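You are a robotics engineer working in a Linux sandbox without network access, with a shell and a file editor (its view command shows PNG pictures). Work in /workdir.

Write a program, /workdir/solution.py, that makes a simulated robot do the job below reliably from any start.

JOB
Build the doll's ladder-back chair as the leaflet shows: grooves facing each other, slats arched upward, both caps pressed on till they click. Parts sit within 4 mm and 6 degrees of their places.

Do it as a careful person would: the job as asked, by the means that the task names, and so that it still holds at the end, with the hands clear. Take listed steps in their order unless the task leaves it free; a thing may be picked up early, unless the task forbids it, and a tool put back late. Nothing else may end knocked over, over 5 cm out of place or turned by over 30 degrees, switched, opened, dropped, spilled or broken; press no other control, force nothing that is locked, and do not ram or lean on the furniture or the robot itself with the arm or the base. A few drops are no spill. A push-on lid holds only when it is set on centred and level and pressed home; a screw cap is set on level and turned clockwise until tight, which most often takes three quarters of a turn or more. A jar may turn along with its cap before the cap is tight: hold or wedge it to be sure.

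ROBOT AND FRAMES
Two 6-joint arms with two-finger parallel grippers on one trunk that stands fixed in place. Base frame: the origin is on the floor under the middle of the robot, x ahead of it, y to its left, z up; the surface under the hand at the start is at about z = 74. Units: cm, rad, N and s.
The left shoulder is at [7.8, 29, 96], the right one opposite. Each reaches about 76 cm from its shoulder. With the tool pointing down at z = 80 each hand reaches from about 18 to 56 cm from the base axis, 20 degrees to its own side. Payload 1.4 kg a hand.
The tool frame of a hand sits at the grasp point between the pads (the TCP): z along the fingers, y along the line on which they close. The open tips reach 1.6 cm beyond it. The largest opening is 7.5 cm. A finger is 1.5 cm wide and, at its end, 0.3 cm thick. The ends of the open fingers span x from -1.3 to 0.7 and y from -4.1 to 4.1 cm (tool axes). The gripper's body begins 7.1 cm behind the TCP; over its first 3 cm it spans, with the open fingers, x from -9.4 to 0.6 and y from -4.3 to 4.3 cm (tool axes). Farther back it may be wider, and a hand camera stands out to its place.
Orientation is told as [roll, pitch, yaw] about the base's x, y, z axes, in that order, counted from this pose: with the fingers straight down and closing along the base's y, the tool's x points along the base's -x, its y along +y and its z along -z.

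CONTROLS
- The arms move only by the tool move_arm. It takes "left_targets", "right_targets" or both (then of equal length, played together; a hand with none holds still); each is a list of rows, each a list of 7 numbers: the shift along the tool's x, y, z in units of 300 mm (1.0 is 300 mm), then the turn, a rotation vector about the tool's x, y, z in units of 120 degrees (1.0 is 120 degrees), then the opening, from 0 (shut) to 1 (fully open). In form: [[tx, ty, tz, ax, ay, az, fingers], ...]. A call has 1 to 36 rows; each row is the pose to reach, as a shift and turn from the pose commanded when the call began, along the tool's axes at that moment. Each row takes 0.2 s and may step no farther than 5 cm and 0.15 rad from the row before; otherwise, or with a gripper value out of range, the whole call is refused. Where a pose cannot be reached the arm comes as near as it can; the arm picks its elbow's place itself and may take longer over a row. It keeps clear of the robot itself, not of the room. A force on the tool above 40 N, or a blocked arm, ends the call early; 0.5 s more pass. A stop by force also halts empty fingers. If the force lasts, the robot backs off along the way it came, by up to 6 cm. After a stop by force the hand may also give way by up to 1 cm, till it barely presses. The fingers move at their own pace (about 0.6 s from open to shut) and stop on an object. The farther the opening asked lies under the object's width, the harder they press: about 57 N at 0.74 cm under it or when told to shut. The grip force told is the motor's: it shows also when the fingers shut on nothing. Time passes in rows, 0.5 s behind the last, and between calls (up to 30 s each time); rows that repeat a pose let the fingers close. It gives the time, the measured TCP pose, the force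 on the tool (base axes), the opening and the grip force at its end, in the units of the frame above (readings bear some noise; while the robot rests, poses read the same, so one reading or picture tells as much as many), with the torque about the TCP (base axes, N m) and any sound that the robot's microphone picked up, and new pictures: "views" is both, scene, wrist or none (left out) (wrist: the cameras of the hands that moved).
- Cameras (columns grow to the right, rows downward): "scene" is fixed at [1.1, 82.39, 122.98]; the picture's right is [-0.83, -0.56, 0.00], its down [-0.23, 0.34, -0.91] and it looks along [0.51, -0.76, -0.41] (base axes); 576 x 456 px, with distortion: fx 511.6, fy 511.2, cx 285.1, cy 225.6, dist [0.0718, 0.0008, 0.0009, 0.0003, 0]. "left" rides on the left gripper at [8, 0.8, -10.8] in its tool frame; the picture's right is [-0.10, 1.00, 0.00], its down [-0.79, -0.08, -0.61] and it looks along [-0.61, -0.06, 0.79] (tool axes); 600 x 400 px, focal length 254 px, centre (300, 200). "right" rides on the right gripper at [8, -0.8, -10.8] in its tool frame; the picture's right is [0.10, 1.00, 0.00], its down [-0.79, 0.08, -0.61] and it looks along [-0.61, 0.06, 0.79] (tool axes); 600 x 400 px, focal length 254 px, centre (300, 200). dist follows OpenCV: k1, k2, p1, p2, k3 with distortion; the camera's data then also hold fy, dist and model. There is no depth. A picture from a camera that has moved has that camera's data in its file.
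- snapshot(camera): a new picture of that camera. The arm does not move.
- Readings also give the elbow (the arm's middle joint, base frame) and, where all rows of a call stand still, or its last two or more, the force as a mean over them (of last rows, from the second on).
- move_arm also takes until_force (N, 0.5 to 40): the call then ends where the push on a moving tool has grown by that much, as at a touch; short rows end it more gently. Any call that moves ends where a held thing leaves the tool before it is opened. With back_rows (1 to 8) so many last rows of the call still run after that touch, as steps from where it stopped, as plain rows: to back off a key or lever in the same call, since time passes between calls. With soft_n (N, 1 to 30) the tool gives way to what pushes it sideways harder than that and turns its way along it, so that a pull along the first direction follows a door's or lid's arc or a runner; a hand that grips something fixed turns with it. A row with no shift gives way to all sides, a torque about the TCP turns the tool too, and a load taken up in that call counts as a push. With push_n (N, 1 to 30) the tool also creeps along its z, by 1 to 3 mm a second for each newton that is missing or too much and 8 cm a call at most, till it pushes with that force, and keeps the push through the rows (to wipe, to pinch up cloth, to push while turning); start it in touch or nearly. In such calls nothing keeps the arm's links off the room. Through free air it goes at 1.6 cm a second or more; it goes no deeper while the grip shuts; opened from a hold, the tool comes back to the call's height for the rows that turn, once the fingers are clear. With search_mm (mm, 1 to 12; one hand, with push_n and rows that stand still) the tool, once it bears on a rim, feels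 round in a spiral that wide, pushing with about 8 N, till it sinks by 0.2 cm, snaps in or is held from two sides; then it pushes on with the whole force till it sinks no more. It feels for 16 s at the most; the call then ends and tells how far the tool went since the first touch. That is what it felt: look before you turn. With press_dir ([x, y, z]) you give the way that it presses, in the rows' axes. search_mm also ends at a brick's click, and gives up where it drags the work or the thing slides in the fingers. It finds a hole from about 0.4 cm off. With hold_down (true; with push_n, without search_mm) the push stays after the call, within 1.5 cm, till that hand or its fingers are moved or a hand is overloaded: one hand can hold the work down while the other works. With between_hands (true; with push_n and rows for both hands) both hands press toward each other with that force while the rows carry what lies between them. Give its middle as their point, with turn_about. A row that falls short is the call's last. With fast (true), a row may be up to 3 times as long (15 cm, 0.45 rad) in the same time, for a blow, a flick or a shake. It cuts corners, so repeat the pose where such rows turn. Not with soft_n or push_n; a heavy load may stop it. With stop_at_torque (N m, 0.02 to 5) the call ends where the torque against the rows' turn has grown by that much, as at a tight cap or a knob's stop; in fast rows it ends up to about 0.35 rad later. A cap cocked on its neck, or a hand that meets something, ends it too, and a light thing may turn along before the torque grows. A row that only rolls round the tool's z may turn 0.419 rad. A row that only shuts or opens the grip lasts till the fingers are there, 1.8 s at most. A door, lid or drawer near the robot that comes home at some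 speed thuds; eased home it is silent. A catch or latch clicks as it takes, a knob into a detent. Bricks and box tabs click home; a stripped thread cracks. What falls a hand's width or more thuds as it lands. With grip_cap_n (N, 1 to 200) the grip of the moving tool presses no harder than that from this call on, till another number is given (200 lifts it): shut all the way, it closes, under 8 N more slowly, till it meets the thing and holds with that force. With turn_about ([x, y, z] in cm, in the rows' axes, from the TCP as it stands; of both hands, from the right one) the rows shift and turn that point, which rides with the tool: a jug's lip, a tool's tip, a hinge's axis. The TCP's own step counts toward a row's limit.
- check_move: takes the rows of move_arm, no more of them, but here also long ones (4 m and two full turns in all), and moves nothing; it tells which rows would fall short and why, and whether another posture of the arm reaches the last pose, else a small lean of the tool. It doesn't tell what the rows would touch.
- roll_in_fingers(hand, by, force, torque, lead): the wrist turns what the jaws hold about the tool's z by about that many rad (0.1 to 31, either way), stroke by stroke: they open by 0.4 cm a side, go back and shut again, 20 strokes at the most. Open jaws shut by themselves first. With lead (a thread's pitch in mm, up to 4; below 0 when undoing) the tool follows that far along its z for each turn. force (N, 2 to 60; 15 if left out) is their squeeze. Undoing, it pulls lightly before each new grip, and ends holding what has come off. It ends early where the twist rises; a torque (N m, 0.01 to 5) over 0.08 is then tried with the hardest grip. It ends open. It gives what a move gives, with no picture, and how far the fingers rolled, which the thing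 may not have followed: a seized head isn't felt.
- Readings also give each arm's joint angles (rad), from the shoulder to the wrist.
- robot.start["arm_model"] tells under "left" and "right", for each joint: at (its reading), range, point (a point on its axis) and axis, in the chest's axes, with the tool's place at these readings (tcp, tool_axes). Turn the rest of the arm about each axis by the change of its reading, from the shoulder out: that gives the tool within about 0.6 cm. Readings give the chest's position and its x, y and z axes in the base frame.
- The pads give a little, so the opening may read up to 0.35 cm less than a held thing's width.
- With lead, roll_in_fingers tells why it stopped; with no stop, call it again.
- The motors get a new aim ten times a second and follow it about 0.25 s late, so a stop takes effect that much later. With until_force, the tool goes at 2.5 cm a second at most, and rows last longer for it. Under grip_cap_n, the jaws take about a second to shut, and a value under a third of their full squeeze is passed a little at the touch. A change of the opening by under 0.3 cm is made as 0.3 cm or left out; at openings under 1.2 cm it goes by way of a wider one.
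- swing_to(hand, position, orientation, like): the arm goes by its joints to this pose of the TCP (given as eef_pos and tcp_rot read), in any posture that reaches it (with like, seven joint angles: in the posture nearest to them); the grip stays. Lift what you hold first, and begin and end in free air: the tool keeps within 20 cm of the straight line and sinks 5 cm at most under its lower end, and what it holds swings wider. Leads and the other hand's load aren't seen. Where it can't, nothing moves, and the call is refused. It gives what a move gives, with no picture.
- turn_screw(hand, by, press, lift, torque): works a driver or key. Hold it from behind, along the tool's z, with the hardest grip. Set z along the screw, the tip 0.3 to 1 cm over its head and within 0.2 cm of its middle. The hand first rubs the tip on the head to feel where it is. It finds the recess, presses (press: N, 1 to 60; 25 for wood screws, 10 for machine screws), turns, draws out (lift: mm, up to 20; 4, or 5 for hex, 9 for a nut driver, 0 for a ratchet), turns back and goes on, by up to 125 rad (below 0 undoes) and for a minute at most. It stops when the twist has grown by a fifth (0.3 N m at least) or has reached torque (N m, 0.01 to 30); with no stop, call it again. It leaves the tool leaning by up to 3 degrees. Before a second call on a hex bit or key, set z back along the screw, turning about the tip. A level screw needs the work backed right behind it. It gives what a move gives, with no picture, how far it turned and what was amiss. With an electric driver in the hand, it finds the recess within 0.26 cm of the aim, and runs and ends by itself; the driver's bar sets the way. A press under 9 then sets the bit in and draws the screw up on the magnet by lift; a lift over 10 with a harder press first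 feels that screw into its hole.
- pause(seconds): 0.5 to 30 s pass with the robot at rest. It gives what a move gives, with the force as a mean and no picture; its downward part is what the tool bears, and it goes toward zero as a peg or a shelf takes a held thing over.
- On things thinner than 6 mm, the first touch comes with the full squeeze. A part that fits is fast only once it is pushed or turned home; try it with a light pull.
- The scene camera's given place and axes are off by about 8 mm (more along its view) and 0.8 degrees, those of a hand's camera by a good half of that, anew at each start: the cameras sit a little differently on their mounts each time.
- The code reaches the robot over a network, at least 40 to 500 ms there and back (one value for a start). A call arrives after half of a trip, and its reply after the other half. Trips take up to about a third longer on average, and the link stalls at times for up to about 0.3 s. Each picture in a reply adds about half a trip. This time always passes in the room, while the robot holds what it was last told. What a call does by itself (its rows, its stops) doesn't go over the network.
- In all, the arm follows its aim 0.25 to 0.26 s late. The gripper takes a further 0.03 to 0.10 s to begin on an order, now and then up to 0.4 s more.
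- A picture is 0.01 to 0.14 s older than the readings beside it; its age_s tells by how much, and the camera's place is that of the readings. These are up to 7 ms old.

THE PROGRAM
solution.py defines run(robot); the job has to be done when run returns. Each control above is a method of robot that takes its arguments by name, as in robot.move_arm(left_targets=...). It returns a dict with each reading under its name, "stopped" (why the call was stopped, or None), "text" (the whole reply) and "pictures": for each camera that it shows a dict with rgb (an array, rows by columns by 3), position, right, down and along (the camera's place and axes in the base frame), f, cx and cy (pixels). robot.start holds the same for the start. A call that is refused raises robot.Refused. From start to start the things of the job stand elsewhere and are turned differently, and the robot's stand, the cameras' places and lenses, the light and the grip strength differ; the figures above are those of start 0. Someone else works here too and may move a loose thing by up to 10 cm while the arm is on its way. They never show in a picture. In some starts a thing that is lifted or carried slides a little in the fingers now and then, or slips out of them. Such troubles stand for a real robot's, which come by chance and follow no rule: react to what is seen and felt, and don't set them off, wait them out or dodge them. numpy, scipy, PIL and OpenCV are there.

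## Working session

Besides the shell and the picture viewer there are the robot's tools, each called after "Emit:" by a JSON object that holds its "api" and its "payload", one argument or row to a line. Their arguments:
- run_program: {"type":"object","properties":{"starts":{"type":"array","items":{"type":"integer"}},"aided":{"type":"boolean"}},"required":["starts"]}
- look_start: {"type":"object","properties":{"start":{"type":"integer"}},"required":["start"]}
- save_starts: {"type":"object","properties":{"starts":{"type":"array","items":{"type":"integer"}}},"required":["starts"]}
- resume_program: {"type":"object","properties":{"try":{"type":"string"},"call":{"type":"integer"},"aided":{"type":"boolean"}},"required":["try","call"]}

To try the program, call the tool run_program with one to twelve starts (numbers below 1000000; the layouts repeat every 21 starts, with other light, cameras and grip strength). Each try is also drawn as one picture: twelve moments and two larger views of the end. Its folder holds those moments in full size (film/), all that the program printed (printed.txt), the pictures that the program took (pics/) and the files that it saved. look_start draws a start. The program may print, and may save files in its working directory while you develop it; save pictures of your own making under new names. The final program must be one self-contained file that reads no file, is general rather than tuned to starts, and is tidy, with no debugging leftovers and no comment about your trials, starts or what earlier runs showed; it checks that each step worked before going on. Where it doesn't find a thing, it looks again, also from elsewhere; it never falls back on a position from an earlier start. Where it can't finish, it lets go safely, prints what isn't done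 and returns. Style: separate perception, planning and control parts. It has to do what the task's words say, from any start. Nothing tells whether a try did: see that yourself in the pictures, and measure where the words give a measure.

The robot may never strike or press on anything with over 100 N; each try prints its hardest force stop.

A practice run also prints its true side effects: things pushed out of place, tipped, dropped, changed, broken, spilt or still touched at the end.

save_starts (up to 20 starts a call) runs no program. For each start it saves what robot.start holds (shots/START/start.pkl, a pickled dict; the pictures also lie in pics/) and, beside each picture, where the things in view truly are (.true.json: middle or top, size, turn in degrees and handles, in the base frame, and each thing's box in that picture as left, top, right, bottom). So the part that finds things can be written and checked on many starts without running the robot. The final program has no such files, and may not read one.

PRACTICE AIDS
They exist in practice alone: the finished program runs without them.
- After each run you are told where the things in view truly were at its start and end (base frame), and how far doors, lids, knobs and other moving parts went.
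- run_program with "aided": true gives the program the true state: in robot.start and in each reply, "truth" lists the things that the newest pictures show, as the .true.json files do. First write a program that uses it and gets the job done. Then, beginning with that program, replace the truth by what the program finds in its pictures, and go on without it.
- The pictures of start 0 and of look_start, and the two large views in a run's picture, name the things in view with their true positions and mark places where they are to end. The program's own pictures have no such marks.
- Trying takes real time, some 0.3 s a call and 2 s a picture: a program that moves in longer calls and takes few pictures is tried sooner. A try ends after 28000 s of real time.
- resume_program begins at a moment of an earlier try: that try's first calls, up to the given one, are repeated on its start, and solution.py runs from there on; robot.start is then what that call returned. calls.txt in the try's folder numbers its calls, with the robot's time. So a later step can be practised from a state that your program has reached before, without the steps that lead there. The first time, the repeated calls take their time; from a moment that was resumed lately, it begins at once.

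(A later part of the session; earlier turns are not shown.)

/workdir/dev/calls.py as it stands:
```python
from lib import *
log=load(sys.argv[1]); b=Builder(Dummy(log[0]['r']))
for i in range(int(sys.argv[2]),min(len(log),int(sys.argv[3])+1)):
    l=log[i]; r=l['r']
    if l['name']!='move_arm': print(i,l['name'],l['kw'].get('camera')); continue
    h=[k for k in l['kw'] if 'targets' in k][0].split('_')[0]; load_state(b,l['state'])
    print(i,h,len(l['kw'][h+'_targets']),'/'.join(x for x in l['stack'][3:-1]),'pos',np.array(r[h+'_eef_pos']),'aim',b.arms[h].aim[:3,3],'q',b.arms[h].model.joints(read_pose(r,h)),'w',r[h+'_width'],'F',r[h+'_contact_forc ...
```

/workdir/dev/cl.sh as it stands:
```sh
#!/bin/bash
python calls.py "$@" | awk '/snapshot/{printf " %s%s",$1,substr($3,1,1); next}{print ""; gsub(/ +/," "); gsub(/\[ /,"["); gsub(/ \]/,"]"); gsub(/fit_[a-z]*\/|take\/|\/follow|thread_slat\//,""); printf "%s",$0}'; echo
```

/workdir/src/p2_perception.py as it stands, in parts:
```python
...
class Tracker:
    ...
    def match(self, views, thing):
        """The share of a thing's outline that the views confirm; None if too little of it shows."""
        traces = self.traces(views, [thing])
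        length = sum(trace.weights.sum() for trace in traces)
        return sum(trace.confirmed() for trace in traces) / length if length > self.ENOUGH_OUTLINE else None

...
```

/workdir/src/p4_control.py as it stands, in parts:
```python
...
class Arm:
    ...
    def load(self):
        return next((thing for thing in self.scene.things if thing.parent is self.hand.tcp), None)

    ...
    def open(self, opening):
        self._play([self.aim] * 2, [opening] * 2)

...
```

```bash
cd /workdir; sed -n '/^class Mating/,$p' src/p3b_planner.py
```

```text
class Mating:
    """A point of a held part and the opening in the chair that it has to enter.

    `attitude` is the part's turn relative to the frame; `mouth` is a point of the part `host`.
    """

    def __init__(self, part, tip, attitude, host, mouth):
        self.part, self.tip, self.attitude = part, np.array(tip, float), attitude
        self.host, self.mouth = host, mouth

    @property
    def opening(self):
        """The opening's pose, level and turned as the chair is."""
        return shift(*apply(self.host.world, self.mouth)) @ turn(Z, heading(self.host.lineage[-1].world[:3, 0]))

    @property
    def offset(self):
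        return apply(inverse(self.opening) @ self.part.world, self.tip)

    def tool(self, x=0.0, y=0.0, z=0.0):
        """The pose of the tool that gives the tip this offset from the opening."""
        return self.opening @ shift(x, y, z) @ self.attitude @ shift(*-self.tip) @ inverse(self.part.T)


class Planner:
    """Chooses places, grasps, viewpoints and paths that are in reach and clear of things."""

    ROOM_TO_WORK, ROOM_TO_PASS = 1.0, 2.6
    BEST_SITE = np.array([37.0, 1.0, TABLE_Z])
    FOREARM = np.array([4.5] * 11 + [2.8])       # its radius at each of the points that `limbs` gives
    TRUNK = corners([9], range(-12, 13, 4), range(80, 130, 4))
    PLATFORM = np.vstack([corners([x], np.arange(-42, 43, 1.5), [z]) for x, z in ((16, 80), (16, 83.3), (13, 83.3), (10, 83.3))])

    def __init__(self, start, scene):
        self.scene = scene
        self.arms = {side: Kinematics(start, side) for side in SIDES}
        self.whim = 0.0         # how much chance goes into the choice of a grasp, so that a failing one isn't tried for ever

    def as_read(self, side, tcp):
        """What the readings will say when the tool truly is at a pose."""
        hand = self.scene.hands[side]
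        return tcp @ hand.read.seen_from(hand.tcp)

    def slack(self, side, tcp):
        arm = self.arms[side]
        return arm.slack(arm.joints(self.as_read(side, tcp))) - 0.05

    def limbs(self, side, tcp):
        """Points on the middle lines of an arm's column, its upper arm, and its forearm with the wrist's motor."""
        arm = self.arms[side]
        frames = arm.frames(arm.joints(tcp))
        base, shoulder, elbow, hinge, wrist = (F[:3, 3] for F in frames[:5])
        return (np.linspace(base - 13 * Z, base, 5), np.linspace(shoulder, elbow, 8),
                np.vstack([np.linspace(elbow, hinge, 8), np.linspace(hinge, wrist, 3), apply(frames[4], 6.5 * X)]))

    def obstacles(self, side, with_other_hand=True, without=None, rises=(0,)):
        """Points on all that a hand could run into, and the extra berth that each one gets.

        The other hand counts at each of the heights `rises` over where it is.
        """
        other = self.scene.hands[other_side(side)]
        groups = [(self.TRUNK, 0.0), (self.PLATFORM, 2.2)]
        groups += [(apply(thing.world, thing.shape.skin), 0.0) for thing in self.scene.known()
                   if without not in thing.lineage and (not thing.held or (with_other_hand and other.tcp in thing.lineage))]
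        for rise in rises if with_other_hand else ():
            berth = 0.5 if rise else 2.0
            column, upper_arm, forearm = self.limbs(other_side(side), raised(other.tcp.world, rise))
            groups += [(apply(raised(node.world, rise), node.shape.skin), berth) for node in other.fingers + [other.palm]]
            groups += [(np.vstack([column, upper_arm]), 4 + berth), (forearm, self.FOREARM - 0.3 + berth)]
        return np.vstack([points for points, _ in groups]), np.concatenate([np.full(len(p), berth) for p, berth in groups])

    def clearance(self, side, tcp, obstacles, width=None, loaded=False):
        """The room round a hand at a pose. Fingers and their load need 1 cm less, which is credited to them."""
        hand, (points, berths) = self.scene.hands[side], obstacles
        width = hand.width if width is None else width
        bodies = [(tcp, hand.palm.shape, 0.0)]
        bodies += [(tcp @ shift(y=m * width / 2), finger.shape, 1.0) for m, finger in zip((-1, 1), hand.fingers)]
        if loaded:
            bodies += [(tcp @ thing.seen_from(hand.tcp), thing.shape, 1.0) for thing in self.scene.family(hand.tcp)]
        (column, upper_arm, forearm), eye = self.limbs(side, tcp), [(tcp @ hand.mount)[:3, 3]]
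        room = min(*(cdist(forearm, points) - berths).min(1) - self.FOREARM, cdist(eye, column).min() - 9, cdist(eye, upper_arm).min() - 7.3)
        for T, shape, credit in bodies:
            vertices, local = apply(T, shape.vertices), apply(inverse(T), points)
            room = min(room, credit + (vertices[:, 2] - self.scene.ground(vertices)).min())
            near = np.linalg.norm(local - shape.centre, axis=1) < shape.radius + berths + 4
            if near.any():
                room = min(room, credit + (shape.distance(local[near]) - berths[near]).min())
        return min(room, 4.0)

    def _through(self, side, stops):
        """Closely spaced poses along straight lines in joint space."""
        arm, poses = self.arms[side], []
        error = inverse(self.as_read(side, np.eye(4)))
        joints = [arm.joints(self.as_read(side, stop)) for stop in stops]
        joints[1:-1] = [arm.within_range(q) for q in joints[1:-1]]
        for a, b in zip(joints, joints[1:]):
            distance, angle = gap(arm.tcp(a), arm.tcp(b))
            count = int(np.ceil(max(distance / 2.2, angle / 5.5, np.abs(b - a).max() / 0.12)))
            poses += [arm.tcp(q) @ error for q in np.linspace(a, b, count + 1)[1:]]
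        return poses or [stops[-1]]

    def path(self, side, goal, width=None):
        """Poses that take a hand and its load to a goal, over or round what is in the way; None if there are none."""
        hand, obstacles = self.scene.hands[side], self.obstacles(side)
        start, width = hand.tcp.world, max(hand.width, width or 0.0)
        ends = [(T[:3, 3], self.clearance(side, T, obstacles, width, True)) for T in (start, goal)]

        def shortfall(T):
            needed = min([self.ROOM_TO_PASS] + [room - 0.4 + 0.1 * np.linalg.norm(T[:3, 3] - at) for at, room in ends])
            return needed - self.clearance(side, T, obstacles, width, True)

        def way_out(T, level, back):
            """Stops that lead straight up to a level and, past the first, toward the shoulder too."""
            inward, height = unit(np.r_[self.arms[side].base[:2] - T[:2, 3], 0]), max(0.0, level - T[2, 3])
            return [T] + [shift(*step) @ T for step in np.linspace(min(height, 3) * Z, height * Z + back * inward, 2 + int(height / 7))]

        low, high = sorted([start[2, 3], goal[2, 3]])
        routes = [[start, goal]] + [way_out(start, level, back) + way_out(goal, level, back)[::-1]
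                                    for level in [low, low + 4, low + 9, *np.arange(high, 117, 4)] for back in (0, 7, 14)]
        routes.sort(key=lambda stops: sum(gap(a, b)[0] for a, b in zip(stops, stops[1:])))
        best, least = None, 1.0
        for stops in routes:
            poses, worst = self._through(side, stops), 0.0
            for T in poses:
                worst = max(worst, shortfall(T))
                if worst >= least:
                    break
            else:
                best, least = poses, worst
                if worst == 0:
                    break
        return best

    def first_room(self, side, poses, width):
        """The number of the first of some poses at which the fingers can go to a width without touching anything."""
        obstacles, widths = self.obstacles(side), np.linspace(self.scene.hands[side].width, width, 3)
        return next((k for k, T in enumerate(poses) if all(self.clearance(side, T, obstacles, w) > 2.5 for w in widths)), len(poses) - 1)

    def lookout(self, side, number=0):
        """Poses high over a hand's own side from which it overlooks the table; the first is its resting place."""
        x, y, z, yaw, pitch = [(28, 26, 104, -6, 13), (30, 38, 102, 14, 0), (30, 17, 103, 5, 0), (37, 22, 103, 15, 26)][number]
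        m = 1 if side == 'left' else -1
        return tool_pose((x, m * y, z), m * yaw, pitch)

    def _out_of_view(self, side, tcp, points):
        """Which points the camera of a shut hand misses from a pose: those beside its picture or behind the hand."""
        hand, local = self.scene.hands[side], apply(inverse(tcp), points)
        x, y, depth = apply(inverse(hand.mount), local).T
        behind = [node.shape.hides(hand.mount[:3, 3], local, 0.3) for node in hand.fingers + [hand.palm]]
        return np.any(behind + [abs(x) > 1.1 * depth, abs(y) > 0.72 * depth], 0)

    def viewpoint(self, side, points, elevation, across=None):
        """A pose from which a shut hand's camera sees the points and the chair, as square to the heading `across` as may be."""
        hand, target = self.scene.hands[side], np.mean(points, 0)
        obstacles, outward = self.obstacles(side, rises=(-5, 0, 3)), self.arms[side].outward(target)
        blockers = [node for node in self.scene.blockers() if node.parent is not hand.tcp]
        seat = apply(self.scene.frame.world, corners((-5, 0, 5), (-4, 4), [SEAT_Z]))
        bearing, dip, distance, aside, above = corners(outward + np.arange(-75, 76, 12.5), elevation + np.array([-12, 0, 12]),
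                                                       range(17, 33, 3), range(-40, 41, 20), range(-22, 27, 12)).T
        eyes = target - distance[:, None] * tool_poses(bearing, 90 - dip, 0 * dip)[:, :3, 2]
        tcps = tool_poses(bearing + aside, 52 + above - dip, 0 * dip) @ shift(*-hand.mount[:3, 3])
        tcps[:, :3, 3] += eyes
        costs = distance + abs(dip - elevation) / 5 + abs(bearing + aside - outward) / 25 + cdist(eyes, [hand.camera.position])[:, 0] / 20
        costs += 0 if across is None else 14 * abs(np.cos(np.radians(bearing - across)))
        costs[self.slack(side, tcps) < 0.05] = np.inf
        best, least = self.lookout(side), np.inf
        for k in np.argsort(costs):
            if costs[k] < least:
                missed = hidden(eyes[k], points, blockers) | self._out_of_view(side, tcps[k], points)
                cost = costs[k] + 30 * missed.mean() + 10 * self._out_of_view(side, tcps[k], seat).mean()
                if cost < least and self.clearance(side, tcps[k], obstacles, 0.0) > 3.0:
                    best, least = tcps[k], cost
        if across is not None: eye = (best @ hand.mount)[:3, 3]; DBG('view', side, float(least), 'far %.0f off %.0f seat %.1f' % (np.linalg.norm(eye - target), wrap(2 * (heading(target - eye) - across - 90)) / 2, 1 - self._out_of_view(side, best, seat).mean()))  #DEV
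        return best

    def site(self, part):
        """The best free place for the chair that leaves a hand room to take a part."""
        frame, spots = self.scene.frame, corners(np.arange(32, 51), np.arange(-14, 15), [TABLE_Z])
        costs = np.linalg.norm(spots - self.BEST_SITE, axis=1) + np.maximum(0, -spots[:, 1]) / 2
        for thing in self.scene.known():
            if frame not in thing.lineage and not thing.held:
                costs += 30 * np.maximum(0, 8.5 - thing.shape.distance(apply(inverse(thing.world), spots + 0.5 * Z)))
        stances = [self.stance(spot) for spot in spots[np.argsort(costs)[:300]]]
        chair = np.vstack([apply(thing.seen_from(frame), thing.shape.skin) for thing in self.scene.family(frame)])
        holds = [] if part.held or frame in part.lineage else self.picks(part, all_grasps_for(part.kind), without=frame)
        holds = holds[::1 + len(holds) // 12]
        return next((stance for stance in stances for _, side, grasp in holds
                     if self.pick_cost(side, part.world, grasp, (apply(stance, chair), np.full(len(chair), 1.8))) < np.inf), stances[0])

    def stance(self, spot):
        """The chair's pose at a spot: turned so that each arm can set in a post and watch the other at it."""
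        return shift(*spot[:2], TABLE_Z) @ turn(Z, self.arms['left'].outward(spot) - 28)

    def strain(self, side, tcp, leeway=0.0):
        """Grows as poses near the joints' ends, lie far out or lean out of the arm's plane; infinite out of reach."""
        arm, slack = self.arms[side], np.minimum(self.slack(side, tcp), self.slack(side, raised(tcp, 5))) + leeway
        out = np.linalg.norm(tcp[..., :2, 3] - arm.base[:2], axis=-1)
        return np.where(slack > 0, 0.2 / (abs(slack) + 0.05), np.inf) + out / 15 + abs(arm.joints(tcp)[..., 4])

    def pick_cost(self, side, lies, grasp, obstacles):
        """How awkward it is to come down on a part where it lies and take it so; infinite if it can't be done."""
        tcp, rooms = lies @ grasp.lean @ grasp.T, []
        strain = self.strain(side, tcp) if tcp[2, 2] < -0.5 else np.inf
        for height in (0.3, 2.5, 5, 8) if strain < np.inf else ():
            rooms.append(self.clearance(side, raised(tcp, height), obstacles, grasp.opening))
            if rooms[-1] < self.ROOM_TO_WORK + 0.1 * (height - 0.3):
                return np.inf
        return grasp.cost + strain + sum(max(0, 2.2 - room) for room in rooms[1:]) + 3 * abs(tcp[2, 1])

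    def picks(self, part, grasps, without=None):
        """The cost, hand and grasp of each way in which an empty hand can take a part, the easiest first."""
        options = []
        for side, hand in self.scene.hands.items():
            if not self.scene.family(hand.tcp):
                obstacles, whims = self.obstacles(side, False, without), self.whim * self.scene.random.random(len(grasps))
                options += [(self.pick_cost(side, part.world, grasp, obstacles) + whim, side, grasp) for grasp, whim in zip(grasps, whims)]
        return sorted((option for option in options if option[0] < np.inf), key=lambda option: option[0])

    def best_place(self, side, grasp, places, leeway=0.0):
        """The cost and number of the place to which a hand most easily brings what it holds so."""
        obstacles, tcps = self.obstacles(side, False), np.reshape(places, (-1, 4, 4)) @ grasp.T
        strains = self.strain(side, tcps, leeway / 10)
        for k in np.argsort(strains):
            if strains[k] < np.inf and self.clearance(side, tcps[k], obstacles, grasp.width + 0.8) > self.ROOM_TO_WORK - leeway:
                return 2 * strains[k], k
        return np.inf, None

    def useful(self, side, grasps, places):
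        """Those of the grasps with which a hand gets to one of the places, each at the cost of that."""
        return [grasp._replace(cost=cost) for grasp in grasps if (cost := self.best_place(side, grasp, places)[0]) < np.inf]

    def transfer(self, part, grasps, places):
        """The best hand and grasp to take a part to one of the places; None if there is none."""
        best, least = None, np.inf
        for cost, side, grasp in self.picks(part, grasps):
            cost += self.best_place(side, grasp, places)[0] if cost + 4 < least else np.inf
            if cost < least:
                best, least = (side, grasp), cost
        return best

    def _room_between(self, giver, held, grasp):
        """The room between two hands on one part."""
        giving, taking = self.scene.hands[giver], self.scene.hands[other_side(giver)]
        points = np.vstack([finger.shape.skin + m * held.width / 2 * Y for m, finger in zip((-1, 1), giving.fingers)] + [giving.palm.shape.skin])
        points = apply(inverse(grasp.T) @ held.T, points)
        rooms = [finger.shape.distance(points - m * width / 2 * Y).min()
                 for m, finger in zip((-1, 1), taking.fingers) for width in (grasp.width, grasp.opening)]
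        return min(rooms + [taking.palm.shape.distance(points).min() - 1])

    def _taking_poses(self, side, count=20000):
        """Many poses between the arms in which a hand could take a part over, and how awkward each is."""
        draws = self.scene.random.uniform((30, -25, 86, -20, 0, -100), (55, 25, 112, 110, 85, 100), (count, 6))
        poses = tool_poses(draws[:, 3] * (1 if side == 'right' else -1), draws[:, 4], draws[:, 5])
        poses[:, :3, 3] = draws[:, :3]
        over_chair = np.maximum(0, 16 - np.linalg.norm(draws[:, :2] - self.scene.frame.position[:2], axis=1))
        costs = self.strain(side, poses) + self.strain(side, poses @ shift(z=-5)) + draws[:, 2] / 8 + over_chair / 4
        return poses[costs < np.inf], costs[costs < np.inf]

    def meetings(self, giver, held, grasps):
        """Yields the giver's pose and the taker's grasp for each way of handing over a part held so, the easiest first."""
        taker, options = other_side(giver), []
        grasps = [grasp for grasp in grasps if gap(grasp.lean, np.eye(4))[1] < 1 and self._room_between(giver, held, grasp) > 0.45]
        if not grasps:
            return
        (takings, strains), obstacles = self._taking_poses(taker), self.obstacles(giver, False)
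        for grasp in grasps:
            givings = takings @ (inverse(grasp.T) @ held.T)
            costs = np.where(givings[:, 2, 2] < 0.2, self.strain(giver, givings) + strains + grasp.cost, np.inf)
            best = [k for k in np.argsort(costs)[:150] if costs[k] < np.inf]
            options.append((costs.min(), givings[best], takings[best], grasp))
        for _, givings, takings, grasp in sorted(options, key=lambda option: option[0]):
            for giving, taking in zip(givings, takings):
                ends = ((giver, giving), (taker, taking), (taker, taking @ shift(z=-5)))
                if all(self.clearance(side, tcp, obstacles, grasp.opening, True) > 3.5 for side, tcp in ends) \
                        and cdist(self.limbs(giver, giving)[2], self.limbs(taker, taking)[2]).min() > 14:
                    yield giving, grasp
                    break

    def relay(self, part, holds, places):
        """Of some holds (hand and grasp), the first from which the fewest hand-overs lead to one of the places.

        Gives that hold and the first meeting, or None. Only posts and slats have room for two hands.
        """
        if part.kind not in ('post', 'slat'):
            return None
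        useful = {side: self.useful(side, grasps_for(part.kind), places) for side in SIDES}

        def last_meeting(side, held):
            return next(self.meetings(side, held, useful[other_side(side)]), None)

        for hold in holds:
            if meeting := last_meeting(*hold):
                return hold, meeting
        for hold in holds:
            for meeting in self.meetings(*hold, all_grasps_for(part.kind)):
                if last_meeting(other_side(hold[0]), meeting[1]):
                    return hold, meeting
        return None

    def first_hold(self, part, places):
        """The hand and grasp by which to pick up a part that is to go to one of the places; None if there is none."""
        choice = self.transfer(part, final_grasps_for(part.kind), places)
        if choice or self.scene.fitted([part]):
            return choice
        holds = [(side, grasp) for _, side, grasp in self.picks(part, all_grasps_for(part.kind))[:20]]
        plan = self.relay(part, holds, places)
        return plan[0] if plan else next(iter(holds), None)

    def resting_place(self, side, part, places):
        """A pose on a free bit of the table for the part in a hand, best one from which it can later go straight to one of the places."""
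        arm, obstacles, options = self.arms[side], self.obstacles(side, False), []
        spots = corners(np.arange(34, 50), np.arange(-45, 46), [TABLE_Z])
        heights = self.scene.ground(spots[:, None] + circle(part.shape.radius + 1, 0, 12))
        spots[:, 2] = heights.max(1)
        room = cdist(spots[:, :2], obstacles[0][obstacles[0][:, 2] > TABLE_Z + BOARD_TOP + 0.1, :2]).min(1) - part.shape.radius
        spot = spots[np.argmin(abs(np.linalg.norm((spots - arm.base)[:, :2], axis=1) - 33) / 4 + 20 * np.ptp(heights, 1) - np.minimum(room, 10))]
        later = self.useful(side, final_grasps_for(part.kind), places)
        for number, attitude in enumerate([part.world] + [tool_pose((0, 0, 0), 0, pitch) @ part.T for pitch in (15, -20, -38)]):
            for place in turned(20, attitude):
                place = shift(*spot - np.r_[apply(place, part.shape.centre)[:2], apply(place, part.shape.vertices)[:, 2].min()]) @ place
                tcp = place @ inverse(part.T)
                ease = min([30] + [self.pick_cost(side, place, grasp, obstacles) for grasp in later if (place @ grasp.T)[2, 2] < -0.8])
                tight = max(0, 2 - self.clearance(side, raised(tcp, 1.5), obstacles, loaded=True))
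                height = apply(place, part.shape.centre)[2] - spot[2]
                options.append((self.strain(side, tcp) + ease + 30 * (min(number, 1) + tight) + 15 * height, place))
        return min(options, key=lambda option: option[0])[1]

    def shove(self, part, grasps, goal):
        """The hand, grasp and turn that bring a part to a goal's spot, turned as far toward the goal as one grasp can."""
        wanted, options = heading((goal @ inverse(part.world))[:3, 0]), []
        for cost, side, grasp in self.picks(part, grasps):
            obstacles = self.obstacles(side, False, part)
            for whole in (wanted, wanted - np.copysign(360, wanted)):
                for angle in np.linspace(whole, 0, 2 + int(abs(whole) / 15)):
                    way = [slide(part.world, goal[:3, 3], angle, share) @ grasp.T for share in (1, 0.8, 0.6, 0.4, 0.2)]
                    if all(self.strain(side, tcp) < np.inf for tcp in way) \
                            and self.clearance(side, raised(way[0], 1), obstacles, grasp.opening) > 0.9:
                        left_over = abs(whole - angle)
                        options.append((cost + 5 * (left_over > 0) + left_over / 20, side, grasp, angle))
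                        break
        if not options:
            raise Trouble(f'no hand can take the {part.kind} as it lies')
        return min(options, key=lambda option: option[0])[1:]
```

```bash
cd /workdir/dev; export OMP_NUM_THREADS=1 OPENBLAS_NUM_THREADS=1; python - <<'E'
import json,glob
for d in sorted(glob.glob('/workdir/shots/*'),key=lambda d:int(d.split('/')[-1]))[:21]:
    for f in glob.glob(d+'/pics/*scene.true.json')+glob.glob(d+'/*scene.true.json'):
        j=json.load(open(f)); j=j if isinstance(j,list) else j.get('things',j)
        print(d.split('/')[-1],[(t['centre'],t.get('yaw'),t.get('size')) for t in j if 'leaf' in t['name']],[t['centre'][:2] for t in j if 'cap' in t['name']])
E
./cl.sh 018_start36 5 22 | cut -c1-220; ./cl.sh 018_start41 5 20 | cut -c1-220; awk -F'[][]' '$2>=5 && $2<=22' ../runs/018_start36/dbg.txt | cut -c1-160;  awk -F'[][]' '$2>=5 && $2<=22' ../runs/018_start41/dbg.txt | cut -c1-160
```

```text
0 [] [[30.9, 40.5], [35.0, -18.3]]
1 [] [[48.8, 22.1], [37.7, -41.0]]
2 [] [[43.8, 42.2], [42.7, -28.7]]
3 [] [[29.2, 46.8], [42.4, -9.1]]
4 [] [[46.3, 30.3], [56.8, -23.9]]
5 [] [[50.5, 33.7], [57.9, -33.6]]
6 [] [[30.6, 37.3], [36.4, -17.9]]
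7 [] [[48.1, 24.2], [58.8, -22.9]]
8 [] [[61.2, 25.2], [34.3, -21.1]]
9 [] [[57.1, 32.7], [40.7, -28.6]]
10 [] [[47.6, 15.1], [43.0, -37.5]]
11 [] [[37.4, 29.1], [38.0, -31.1]]
12 [] [[47.9, 23.4], [49.0, -13.1]]
13 [] [[32.4, 31.2], [52.6, -23.8]]
14 [] [[51.2, 13.7], [41.0, -25.0]]
15 [([69.2, 1.0, 87.3], -93.0, [42.0, 19.3, 26.5])] [[51.1, 49.6], [26.3, -8.9]]
16 [] [[52.9, 48.7], [46.2, -8.2]]
17 [] [[50.1, 36.3], [51.3, -9.5]]
18 [] [[43.4, 22.0], [49.1, -16.8]]
19 [] [[33.4, 23.1], [41.7, -19.2]]
20 [] [[38.6, 47.3], [33.2, -11.6]]

5 left 17 place_chair/shove/pick/approach/reach/_play pos [48.73 5.91 86.74] aim [48.87 5.69 86.45] q [-0.53 0.8 0.9 -1.98 0.19 0.59] w 3.4 F [-2.6, 2.3, -0.2] 
6 left 9 place_chair/shove/pick/approach/settle/_play pos [48.97 5.67 86.24] aim [48.74 5.66 85.54] q [-0.53 0.8 0.93 -2.02 0.19 0.6] w 3.4 F [0.3, -0.7, 0.7]  7l
8 left 8 place_chair/shove/pick/approach/settle/_play pos [48.64 5.34 83.74] aim [48.32 5.32 83.21] q [-0.54 0.83 0.98 -2.09 0.2 0.61] w 3.4 F [-0.7, 0.4, -0.4]  9l
10 left 3 place_chair/shove/pick/glide/_play pos [48.6 5.29 83.65] aim [48.28 5.32 82.94] q [-0.54 0.83 0.98 -2.09 0.2 0.61] w 3.4 F [0.5, 0.7, 1.5] 
11 left 6 place_chair/shove/pick/grip/_play pos [48.68 5.02 83.65] aim [48.28 5.32 82.94] q [-0.54 0.83 0.98 -2.1 0.19 0.6] w 1.04 F [1.8, 0.2, 2.2] 
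12 left 6 place_chair/shove/pick/glide/_play pos [48.17 5.26 84.61] aim [48.4 5. 85.36] q [-0.55 0.83 0.94 -2.03 0.19 0.6] w 1.04 F [-1.2, 0.9, -1.2] 
13 left 13 place_chair/shove/_play pos [40.94 5.28 84.63] aim [40.94 5.28 84.63] q [-0.64 0.6 1.32 -2.14 0.25 0.81] w 0.0 F [2.9, -1.1, -1.1] STOP
14 left 16 rest/travel/_play pos [28.31 25.86 103.36] aim [28.03 25.85 103.48] q [-0.19 -0.18 1.52 -1.56 0.03 0.09] w 0.0 F [0.2, -0.2, -0.1] 
15 swing_to None
16 left 2 survey/search/reach/_play pos [28.13 25.87 103.34] aim [28.06 25.92 103.51] q [-0.19 -0.18 1.52 -1.55 0.03 0.09] w 0.0 F [0.0, -0.7, 0.1] 
17 right 2 survey/search/reach/_play pos [27.96 -26.15 104.04] aim [28.02 -26.01 103.73] q [0.17 -0.19 1.5 -1.52 -0.02 -0.08] w 0.0 F [-0.4, -0.3, 0.5]  18l 19r
20 left 19 survey/search/reach/_play pos [43.43 -1.51 83.58] aim [42.85 -2.05 80.27] q [-0.71 0.88 0.89 -2.01 0.14 0.44] w 0.0 F [-3.1, 4.7, 8.2] 
21 right 2 survey/search/reach/_play pos [27.96 -26.14 103.92] aim [28.04 -25.98 103.72] q [0.17 -0.19 1.5 -1.53 -0.02 -0.08] w 0.0 F [0.4, -0.6, 0.0]  22l

5 left 15 place_chair/shove/pick/approach/reach/_play pos [49.7 14.26 86.94] aim [50.04 13.84 86.68] q [-0.32 0.82 0.86 -1.85 0.04 0.42] w 3.4 F [-1.7, 0.8, 0.5] 
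6 left 9 place_chair/shove/pick/approach/settle/_play pos [50.08 14.01 85.98] aim [50.02 13.83 85.68] q [-0.32 0.84 0.86 -1.87 0.04 0.43] w 3.4 F [-0.6, -0.1, -0.7]  7l
8 left 8 place_chair/shove/pick/approach/settle/_play pos [50.12 13.72 84.53] aim [49.92 13.71 83.84] q [-0.33 0.85 0.89 -1.92 0.03 0.42] w 3.4 F [-0.3, 0.4, 0.4]  9l
10 left 9 place_chair/shove/pick/approach/settle/_play pos [50.04 13.77 84.24] aim [49.82 13.8 83.58] q [-0.33 0.86 0.89 -1.92 0.03 0.42] w 3.4 F [-1.5, 0.5, -0.2]  11l
12 left 4 place_chair/shove/pick/glide/_play pos [49.98 13.76 83.78] aim [49.76 13.85 83.11] q [-0.33 0.86 0.91 -1.94 0.03 0.42] w 3.4 F [1.9, 0.1, 2.1] 
13 left 6 place_chair/shove/pick/grip/_play pos [50.08 13.72 83.79] aim [49.76 13.85 83.11] q [-0.32 0.86 0.91 -1.95 0.02 0.41] w 1.06 F [0.8, 0.2, 1.2] 
14 left 6 place_chair/shove/pick/glide/_play pos [49.55 13.84 84.64] aim [49.91 13.71 85.46] q [-0.33 0.86 0.88 -1.89 0.03 0.41] w 1.06 F [0.5, 1.2, -0.8] 
15 left 24 place_chair/shove/_play pos [45.06 2.77 84.42] aim [44.94 2.58 84.95] q [-0.64 0.97 0.67 -1.65 -0.16 -1.23] w 1.06 F [-1.2, 0.7, -1.1] 
16 left 12 place_chair/shove/_play pos [38.32 -2.25 84.45] aim [38.32 -2.25 84.45] q [-0.82 0.87 0.87 -1.61 -0.14 -1.93] w 0.0 F [2.3, -1.9, 0.3] STOP
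17 left 21 rest/travel/_play pos [33.55 22. 101.41] aim [33.2 22.1 101.43] q [-0.32 0.08 1.36 -1.58 -0.05 -0.46] w 0.0 F [0.2, -1.2, 0.6] 
18 left 8 rest/travel/_play pos [28.41 25.85 103.54] aim [28.15 26.04 103.61] q [-0.16 -0.2 1.53 -1.57 -0.02 0.04] w 0.0 F [-0.5, 0.5, -0.7] 
19 swing_to None
20 left 2 survey/search/reach/_play pos [28.38 25.87 103.65] aim [28.14 26.04 103.6] q [-0.16 -0.2 1.52 -1.57 -0.02 0.04] w 0.0 F [0.7, 0.4, 0.0] 
[7] approach frame [-1.18  0.33 -2.05  0.38  0.07 -0.58] frL69 boL79 boL81 caL48
[9] astray ['cap'] frL68 boL81 boL79 caL27
[9] approach frame [ 0.01  0.01  0.19 -0.24 -0.   -0.18] frL68 boL81 boL79 caL27
[11] grip 1.04 [ 0.5  -0.32  1.57]
[13]     stopped in row 7 (left hand): the held thing left the tool; the commanded pose is now the measured one
[13] TROUBLE the frame has slipped out
[19] surprise 6 [('cap', np.float64(0.31), np.float64(0.53))]
[19]    try frame 0.6 0.33 [39.47  0.77 78.25] 0.0
[19]    try frame 0.6 0.32 [45.8   1.45 78.25] 0.0
[19]    try frame 0.52 0.33 [41.11  0.15 78.25] 0.0
[19]    try frame 0.5 0.31 [45.99  1.3  78.25] 0.0
[19]    try frame 0.49 0.36 [45.86  1.38 78.25] 0.0
[19]    try frame 0.45 0.34 [45.85  1.32 78.25] 0.0
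[19]    try frame 0.6 0.38 [39.92  0.66 78.25] 0.0
[19]    try frame 0.6 0.32 [45.78  1.45 78.25] 0.0
[19] find frame False [42.77  1.36 79.11] -79.45 1.45
[7] approach frame [-0.36  0.12 -1.81 -0.45 -0.44 -0.88] frL76 poL84 slL75 boL81 boL85
[9] approach frame [-0.17 -0.15 -0.36  0.17 -0.52 -0.13] frL75 poL84 boL80 boL85
[11] approach frame [-0.08 -0.08 -0.09 -0.14 -0.05 -0.05] frL76 poL84 boL80 boL83
[13] grip 1.06 [ 1.23 -0.35  2.01]
[16]     stopped in row 11 (left hand): the held thing left the tool; the commanded pose is now the measured one
[16] TROUBLE the frame has slipped out
```

```bash
cd /workdir/dev; awk -F'[][]' '$2>=30 && $2<=175' ../runs/018_start41/dbg.txt | cut -c1-130 | sed -E 's/( [a-z]{2}[LR][0-9]{2}){3,}.*$//' | grep -v "   try"; echo; awk -F'[][]' '$2>=315 && $2<=440' ../runs/018_start45/dbg.txt | cut -c1-150 | sed -E 's/( [a-z]{2}[LR][0-9]{2}){3,}.*$//'
```

```text
[30] grip 1.42 [-1.13 -0.49  0.3 ]
[32] gauge [0.84 0.81 0.72 0.7  0.67 0.66 0.64 0.65]
[35] gauge [0.83 0.3  0.23 0.54 0.48 0.24 0.36 0.41]
[36] view left 36.42 far 23 off -41 seat 1.0
[40] offer [ 0.37 -1.63  1.1 ] [   7.54    0.      6.54 -163.72   -0.01   74.71]
[43] offer [0.12 0.04 0.87]
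[46] hover [ 0.07 -0.04  0.47] [-0.01 -0.01  0.25] poL75
[49] DOWN [0.09 0.21 0.17] [-0.7  0.2 -0.7] poL75
[52] hover [-0.01  0.01  0.33] [-0.03  0.09  0.09] poL75
[55] DOWN [-0.04  0.25  0.39] [0.7 1.1 0.8] poL75
[58] hover [0.01 0.13 0.52] [ 0.09 -0.01 -0.  ] poL75
[61] DOWN [ 0.09 -0.02  0.24] [-0.2 -0.7 -0.7] frL77
[64] hover [-0.09  0.05  0.82] [ 0.36 -0.26 -0.41] poL74
[67] DOWN [-0.07  0.16  0.13] [1.2 0.4 0.1] poL75
[70] hover [-0.25 -0.01  0.39] [-0.23 -0.4   0.12] poL72
[73] hover [-0.04  0.05  0.29] [-0.16 -0.07 -0.06] poL73
[76] DOWN [-0.15 -0.01  0.43] [-0.1 -0.1  0.6] poL74
[79] hover [-0.09 -0.04  0.24] [-0.03  0.12  0.02] poL74
[82] DOWN [ 0.21 -0.11  0.16] [-1.8 -0.5  0.4] poL75
[85] hover [-0.17  0.13  0.85] [ 0.5   0.02 -0.26] poL71
[88] DOWN [-0.06  0.18  0.14] [1.3 0.8 2.6] frL76
[91] hover [-0.24 -0.21  0.16] [-0.53 -0.3   0.25] poL75
[94] hover [-0.02 -0.12  0.34] [-0.22  0.21 -0.07] poL76
[97] DOWN [-0.02  0.01 -0.11] [-1.4 -1.6 -0.3] frL76
[100] hover [-0.09 -0.07  0.44] [-0.29  0.02 -0.04] poL75
[103] DOWN [-0.02  0.02 -0.09] [-1.3 -1.5 -1.8] poL74
[106] hover [-0.15  0.08  0.4 ] [ 0.11 -0.3   0.24] poL75
[109] DOWN [-0.04 -0.04  0.15] [ 0.3  0.7 -0.2] poL74
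[112] hover [-0.18 -0.01  0.59] [ 0.21  0.05 -0.21] poL75
[115] DOWN [ 0.15 -0.05  0.13] [-0.9  0.4 -0.2] poL75
[118] hover [-0.18  0.06  0.53] [ 0.1  -0.09 -0.05] poL74
[121] DOWN [-0.04  0.24  0.13] [ 1.6 -0.4  2.1] poL76
[124] hover [-0.1  -0.01  0.82] [ 0.3  -0.15 -0.12] poL74
[127] DOWN [-0.04  0.21  0.18] [-0.7  0.2  0.9] poL74
[130] hover [-0.15 -0.06  0.39] [-0.21 -0.09  0.35] frL76
[133] DOWN [-0.03 -0.13  0.14] [-1.8 -0.4 -1.2] poL73
[133] TROUBLE the post does not go in
[141] shove left [-0.22  3.26  9.68] -14.93 [37.  2.]
[144] approach frame [-0.07  0.16 -1.59  0.38  0.71 -0.32]
[146] approach frame [ 0.11  0.09 -0.17 -0.19  0.14 -0.15]
[148] grip 2.08 [ 0.17 -0.16  1.27]
[157] gauge [0.82 0.75 0.75 0.7  0.63 0.42 0.38]
[159] gauge [0.81 0.77 0.68 0.64 0.64 0.63 0.64 0.6 ]
[160] view left 35.69 far 23 off -7 seat 0.7
[164] surprise 3 [('post', np.float64(0.78), np.float64(0.81)), ('slat', np.float64(0.43), np.float64(0.79)), ('slat', np.float64(
[164] offer [ 0.09 -0.34  3.11] [   7.6    -0.      6.4  -163.14   -0.09   75.85]
[167] offer [ 0.03 -0.01  1.07]
[170] hover [ 0.05 -0.05  0.44] [ 0.3   0.21 -0.35] frL77
[173] DOWN [ 0.01  0.   -1.33] [-1.7 -1.1 -1.1] frL76

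[318] cap left [ -1.     0.     1.7  127.28  -0.   127.28] 0.0
[321] approach cap [-0.09 -0.65 -3.26  0.46 -1.09 -3.06] boL71 caL70
[323] approach cap [ 0.07 -0.19  0.11  0.13  0.57  0.27] boL72 caL69
[325] approach cap [-0.06  0.03 -0.05 -0.3  -0.16  0.06] boL72 caL70
[327] grip 1.7 [-0.2  -0.13  0.26]
[329] gauge [0.85 0.76]
[329] lay down left [37.75 20.95 74.84]
[335] cap left [ -1.01   0.     1.58   0.   100.     0.  ] 0.0
[339] approach cap [ 0.28 -0.21 -2.7   2.92  2.76 -0.96]
[341] approach cap [ 0.14 -0.02 -0.22  0.94 -0.01  1.07]
[343] approach cap [ 0.03 -0.07  0.    0.03 -0.09  0.25]
[345] grip 1.67 [-0.1   0.49  0.27]
[348] gauge [0.82 0.77]
[351] gauge [0.81 0.77]
[352] view right 24.43 far 20 off -7 seat 1.0
[356] offer [0.34 0.28 1.85] [  1.34  -0.07   1.37  -1.14 -99.93  -1.72]
[359] offer [-0.06  0.01  1.07]
[362] hover [-0.   -0.02  0.43] [-0.13  0.16 -0.02] caL62
[365] DOWN [ 0.05  0.   -0.52] [-0.5  0.7  0.6] slL57
[368] press 1 [ 0.04  0.   14.96] [0.8 0.1 2.2] 1.1 0.01 0.09
[373] TROUBLE the cap has yet to be pressed home
[380] cap left [ -0.39   0.     2.03   0.   155.     0.  ] 0.0
[383] approach cap [-1.2  -0.07 -2.21 -1.08  0.66  0.09]
[385] approach cap [-0.02  0.12  0.01 -0.3   0.4  -0.1 ]
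[387] approach cap [ 0.04 -0.02  0.06 -0.15 -0.07  0.22]
[389] grip 1.67 [ 0.42 -0.34  0.11]
[392] press 4 [ 0.05 -0.03 14.93] [ 0.7 -0.1  4.3] 0.35 0.35 0.16
[395] press 9 [ 0.02 -0.02 14.94] [ 0.6 -0.6  9. ] 0.71 0.23 0.03
[398] press 13 [ 0.01 -0.02 14.92] [ 0.1 -0.4 13. ] 0.82 0.31 0.21
[399]     heard: snap
[404] pad right [   0.28   -0.      2.43 -179.32    0.     15.69] 0.0
[407] surprise 6 [('pad', np.float64(0.17), np.float64(0.57))]
[407] approach pad [ 0.23 -6.47 -1.71 -0.71  4.79  3.6 ] paR56 boR59
[407] TROUBLE the right hand is not where it should be
[415] surprise 3 [('pad', np.float64(0.29), np.float64(0.7))]
[415] pad right [   0.28   -0.      2.43 -179.32    0.     15.69] 0.0
[418] approach pad [-0.79 -0.15 -2.13  1.93  1.3   0.14] paR66 boR75
[420] approach pad [-0.12 -0.04  0.18  0.19  0.03  0.05] paR66 boR76
[422] grip 5.51 [0.43 0.24 0.5 ]
[424] gauge [0.7]
[427] gauge [0.71 0.61]
[428] view left 47.83 far 29 off 48 seat 1.0
[432] offer [ 0.29 -0.86  1.6 ] [   0.3    -0.01    2.16 -179.25    0.2    15.96]
[435] offer [-0.07  0.13  1.11]
[438] hover [ 0.07 -0.05  0.61] [0.01 0.12 0.16] paL50
```

```bash
cd /workdir/dev; export OMP_NUM_THREADS=1 OPENBLAS_NUM_THREADS=1; cat > s23.py <<'E'
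import re,glob,sys
import numpy as np
for f in sorted(glob.glob('/workdir/runs/%s_*/dbg.txt'%sys.argv[1])):
    kind=None; out=[]; n={}
    for l in open(f):
        m=re.match(r'\[\d+\] (post|slat|cap|pad) (left|right)',l)
        if m: kind=m[1][:2]+m[2][0]
        m=re.match(r'\[(\d+)\] DOWN \[([^\]]*)\] \[([^\]]*)\]',l)
        if m:
            o=np.array(m[2].split(),float); n[kind]=n.get(kind,0)+1
            if o[2]>-0.2 or np.abs(o[:2]).max()>(0.26 if kind[:2]=='sl' else 0.45): out.append('%s%s(%.2f %.2f %.2f)'%(kind,m[1],*o))
    print(f.split('/')[-2],sum(n.values()),' '.join(out).replace('0.','.'))
E
python s23.py 018; python s23.py 015
```

```text
018_start33 11 
018_start34 21 por52(-.08 .38 .27) por58(.00 -.04 .01) por64(-.03 -.02 -.06) por70(.15 .14 .15) por79(.04 -.13 .11) sll222(.05 .01 -.11)
018_start35 15 por65(.07 .32 .12) por71(.10 .27 .32) por77(.06 -.06 .03) pol122(.37 -.11 .12)
018_start36 12 por70(.16 .38 .13) por79(-.12 .23 .13) sll244(.09 -.16 .00)
018_start37 22 por48(-.05 .01 -.06) por54(-.18 .29 .14) por63(.16 .13 .15) por69(-.03 -.00 -.03) sll196(.09 .03 -.16) sll202(.10 -.11 .02) sll230(.01 -.10 -.01) car326(-.02 -.00 .18)
018_start38 17 por46(.13 .29 .15) sll255(.06 -.12 .06)
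018_start39 24 por47(.11 .30 .11) por53(.13 .15 .20) por59(-.14 .15 .13) por65(-.05 -.02 -.03) por71(-.05 -.03 -.04) por77(.04 .16 .13) por83(-.03 -.01 -.19) por89(-.02 -.02 .03) por95(-.09 .05 .05) por101(.16 .02 .16) por107(-.18 .22 .14) por113(-.03 -.01 -.09) car318(-.00 .06 .16)
018_start40 17 por50(.23 .23 .12) por56(-.09 .08 .08) por62(-.01 .01 -.07) por68(-.08 .18 .17) por74(.03 -.03 .01) por80(-.06 .12 .07) por86(-.02 .01 -.10) por92(-.05 .06 -.00)
018_start41 27 por49(.09 .21 .17) por55(-.04 .25 .39) por61(.09 -.02 .24) por67(-.07 .16 .13) por76(-.15 -.01 .43) por82(.21 -.11 .16) por88(-.06 .18 .14) por97(-.02 .01 -.11) por103(-.02 .02 -.09) por109(-.04 -.04 .15) por115(.15 -.05 .13) por121(-.04 .24 .13) por127(-.04 .21 .18) por133(-.03 -.13 .14) cal424(.14 .01 .11) cal430(-.08 -.03 -.17)
018_start43 28 por44(.00 .39 .28) por50(-.09 .11 .13) por56(.06 -.07 .09) pol103(.36 -.03 .06) sll214(.11 -.19 .02) car385(.01 .02 -.14) par432(.09 -.10 -.10) par438(.10 .01 -.08) par444(.08 -.08 -.10)
018_start44 37 por45(.05 .37 .24) por51(-.03 .04 .05) por57(.02 -.01 .04) por63(.06 .25 .30) por69(-.08 .10 .16) por75(-.04 -.00 -.19) por81(.15 -.08 .14) por90(-.04 .01 .01) por96(-.06 .04 .02) por102(-.00 -.03 .02) por108(-.02 -.02 .00) pol156(.38 -.14 .12) pol162(.29 .28 .19) cal459(-.20 -.34 .14) cal534(-.04 -.04 -.07) par584(.08 -.10 -.18)
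018_start45 16 por70(.04 .36 .14) por76(-.01 .00 .00) por85(-.03 -.00 -.03) por91(-.15 .30 .14) sll257(.03 -.10 .01)
015_start21 23 por45(.00 .01 -.03) por51(.11 .10 .11) por57(.01 -.01 -.00) por63(-.12 .24 .13) por72(-.06 .19 .22) por78(.16 .29 .26) por84(.06 .09 .05) por90(.16 .13 .14) por96(-.15 .30 .13) por102(-.06 .13 .23) por108(-.09 .40 .27) car317(.10 -.01 -.19)
015_start22 10 por44(.00 .48 .32) por50(.02 .30 .14) por56(.15 .23 .14) por62(.11 .23 .14) por68(.16 .16 .15) por74(-.01 .33 .36) por80(.10 .12 .15) por86(.05 .49 .14) por92(.02 .26 .14)
015_start23 25 por45(-.06 .30 .21) por51(-.03 .19 .22) por57(.10 .37 .33) por63(.23 .31 .22) por69(.13 .28 .19) por75(.12 .21 .15) por81(.09 .36 .15) por87(.04 .21 .22) por96(.05 .19 .14) por105(.24 .17 .15) por111(.13 .32 .14) por117(-.02 .00 -.17) por123(.18 .11 .16) por129(.13 .17 .14) por152(.15 .18 .18) por158(-.00 .17 .15) por164(.16 .29 .16) por170(-.18 .40 .16) por176(.03 .02 .02) por182(-.04 .22 .16) por188(-.06 .29 .39) por197(.14 .38 .36) por203(.02 .41 .40) por209(.05 .01 .06)
015_start24 27 por68(.05 .14 .15) por74(-.02 .08 .08) por80(.23 .19 .12) por86(.18 .09 .13) por92(.09 .32 .37) por98(-.17 .35 .12) por104(.05 .06 .12) por110(-.10 .27 .17) por116(.25 .22 .15) por122(-.01 .21 .11) por128(-.15 .29 .23) por134(-.06 .02 -.02) por143(.16 .17 .13) por149(-.10 .23 .31) por176(.26 .35 .39) por185(.15 .13 .17) por191(.21 .18 .12) por197(.16 .31 .13) por206(.23 .22 .11) por212(-.17 .37 .13) por218(-.10 .31 .12) por224(-.06 .31 .21) por230(.02 .11 .04) pol269(.10 -.03 .04) pol275(.33 -.06 .13)
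015_start25 5 por44(.20 .25 .42) por53(-.07 .29 .13) por59(-.09 .18 .12)
015_start26 75 por46(.22 .25 .13) por52(-.07 .28 .41) por58(.07 .28 .27) por64(.17 .31 .28) por70(-.14 .22 .28) por76(.13 .24 .14) por82(-.10 .22 .14) por88(.13 .33 .26) por94(.14 .38 .14) por100(-.01 .10 .15) por109(.11 .31 .14) por115(.06 .08 .08) por121(.11 .25 .12) por127(.14 .32 .30) por133(-.00 .04 .01) por156(.08 .32 .14) por162(.05 .16 .15) por168(-.02 .17 .17) por174(-.09 .21 .15) por180(-.15 .32 .14) por186(.01 .15 .17) por192(.17 .41 .28) por198(.17 .22 .14) por204(-.02 .20 .19) por210(.09 .20 .15) por216(.09 .08 .07) por222(.01 .00 -.02) por228(.02 .35 .35) por234(.05 .05 .03) por240(.19 .30 .18) por246(.17 .21 .14) por268(.08 .28 .14) por274(-.04 .22 .30) por280(.10 .20 .14) por286(-.04 .27 .14) por292(-.12 .31 .36) por298(-.10 .22 .15) por304(-.02 .28 .17) por310(.06 .28 .45) por316(-.04 .29 .31) por322(.12 .25 .15) por328(.07 .19 .13) por334(-.11 .25 .16) por340(-.03 .29 .13) por346(-.09 .25 .18) por352(-.06 .39 .33) por358(-.02 .27 .15) por380(.10 .22 .13) por386(-.02 .21 .20) por392(.04 .17 .20) por398(.12 .22 .14) por404(-.12 .24 .14) por410(-.08 .18 .14) por416(.02 .19 .15) por422(.16 .18 .15) por428(.06 .23 .32) por434(-.03 .14 .12) por440(.09 .08 .07) por446(-.00 .14 .15) por452(-.07 .15 .15) por458(.10 .25 .13) por467(.04 .25 .27)
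015_start27 8 por50(.03 .30 .37) por56(.02 .01 .00) por62(.12 .20 .25) por68(-.14 .30 .25) por74(.06 .18 .13) por80(-.01 .23 .13) por86(-.02 .02 .01)
015_start28 22 por47(-.03 .34 .44) por53(-.01 .03 -.02) por62(.15 .18 .14) por68(.03 .06 .11) por74(-.03 .30 .30) por80(-.03 .25 .24) por86(.00 .24 .10) por92(-.12 .31 .27) por98(-.08 .20 .12) por104(.11 .23 .12) por110(-.15 .41 .13)
015_start29 20 por47(-.00 .31 .20) por53(-.02 .18 .19) por121(.19 -.23 .15) pol160(.42 -.05 .12) sll302(.13 -.27 .02) par434(.22 .10 .10) par440(.27 -.04 .09)
015_start30 13 par333(.08 .08 .02) par342(.24 -.12 .05)
015_start31 42 por62(.16 .21 .13) por71(.13 .33 .14) por77(-.07 .20 .14) por86(.15 .31 .16) por92(.09 .11 .28) por98(.11 .21 .29) por104(.15 .16 .15) por110(.10 .33 .12) por116(-.06 .34 .13) por122(-.03 -.01 -.10) por128(.10 .26 .25) por134(-.02 .26 .13) por140(.18 .23 .24) por146(-.09 .17 .14) por170(.15 .21 .15) por176(.03 .13 .21) por182(-.11 .28 .15) por188(.00 .15 .20) por197(.17 .30 .23) por203(.00 .19 .15) por209(.14 .18 .14) por215(-.08 .23 .16) por221(.09 .22 .13) por227(-.03 .12 .15) por233(-.07 .18 .16) por239(-.03 .25 .16) por245(-.06 .18 .15) por251(-.10 .27 .16) por257(.06 .17 .19) por280(-.13 .33 .16) por286(.03 .31 .15) por292(-.06 .31 .21)
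015_start32 12 por43(-.10 .26 .23) por49(-.11 .23 .13) por55(.09 .12 .10) por61(.05 .39 .44) por67(.11 .34 .49) por73(-.02 .06 .10) por79(.17 .23 .15) por85(.13 .25 .13) por91(-.05 .18 .16) por97(.16 .17 .14) por103(-.09 .12 .14)
```

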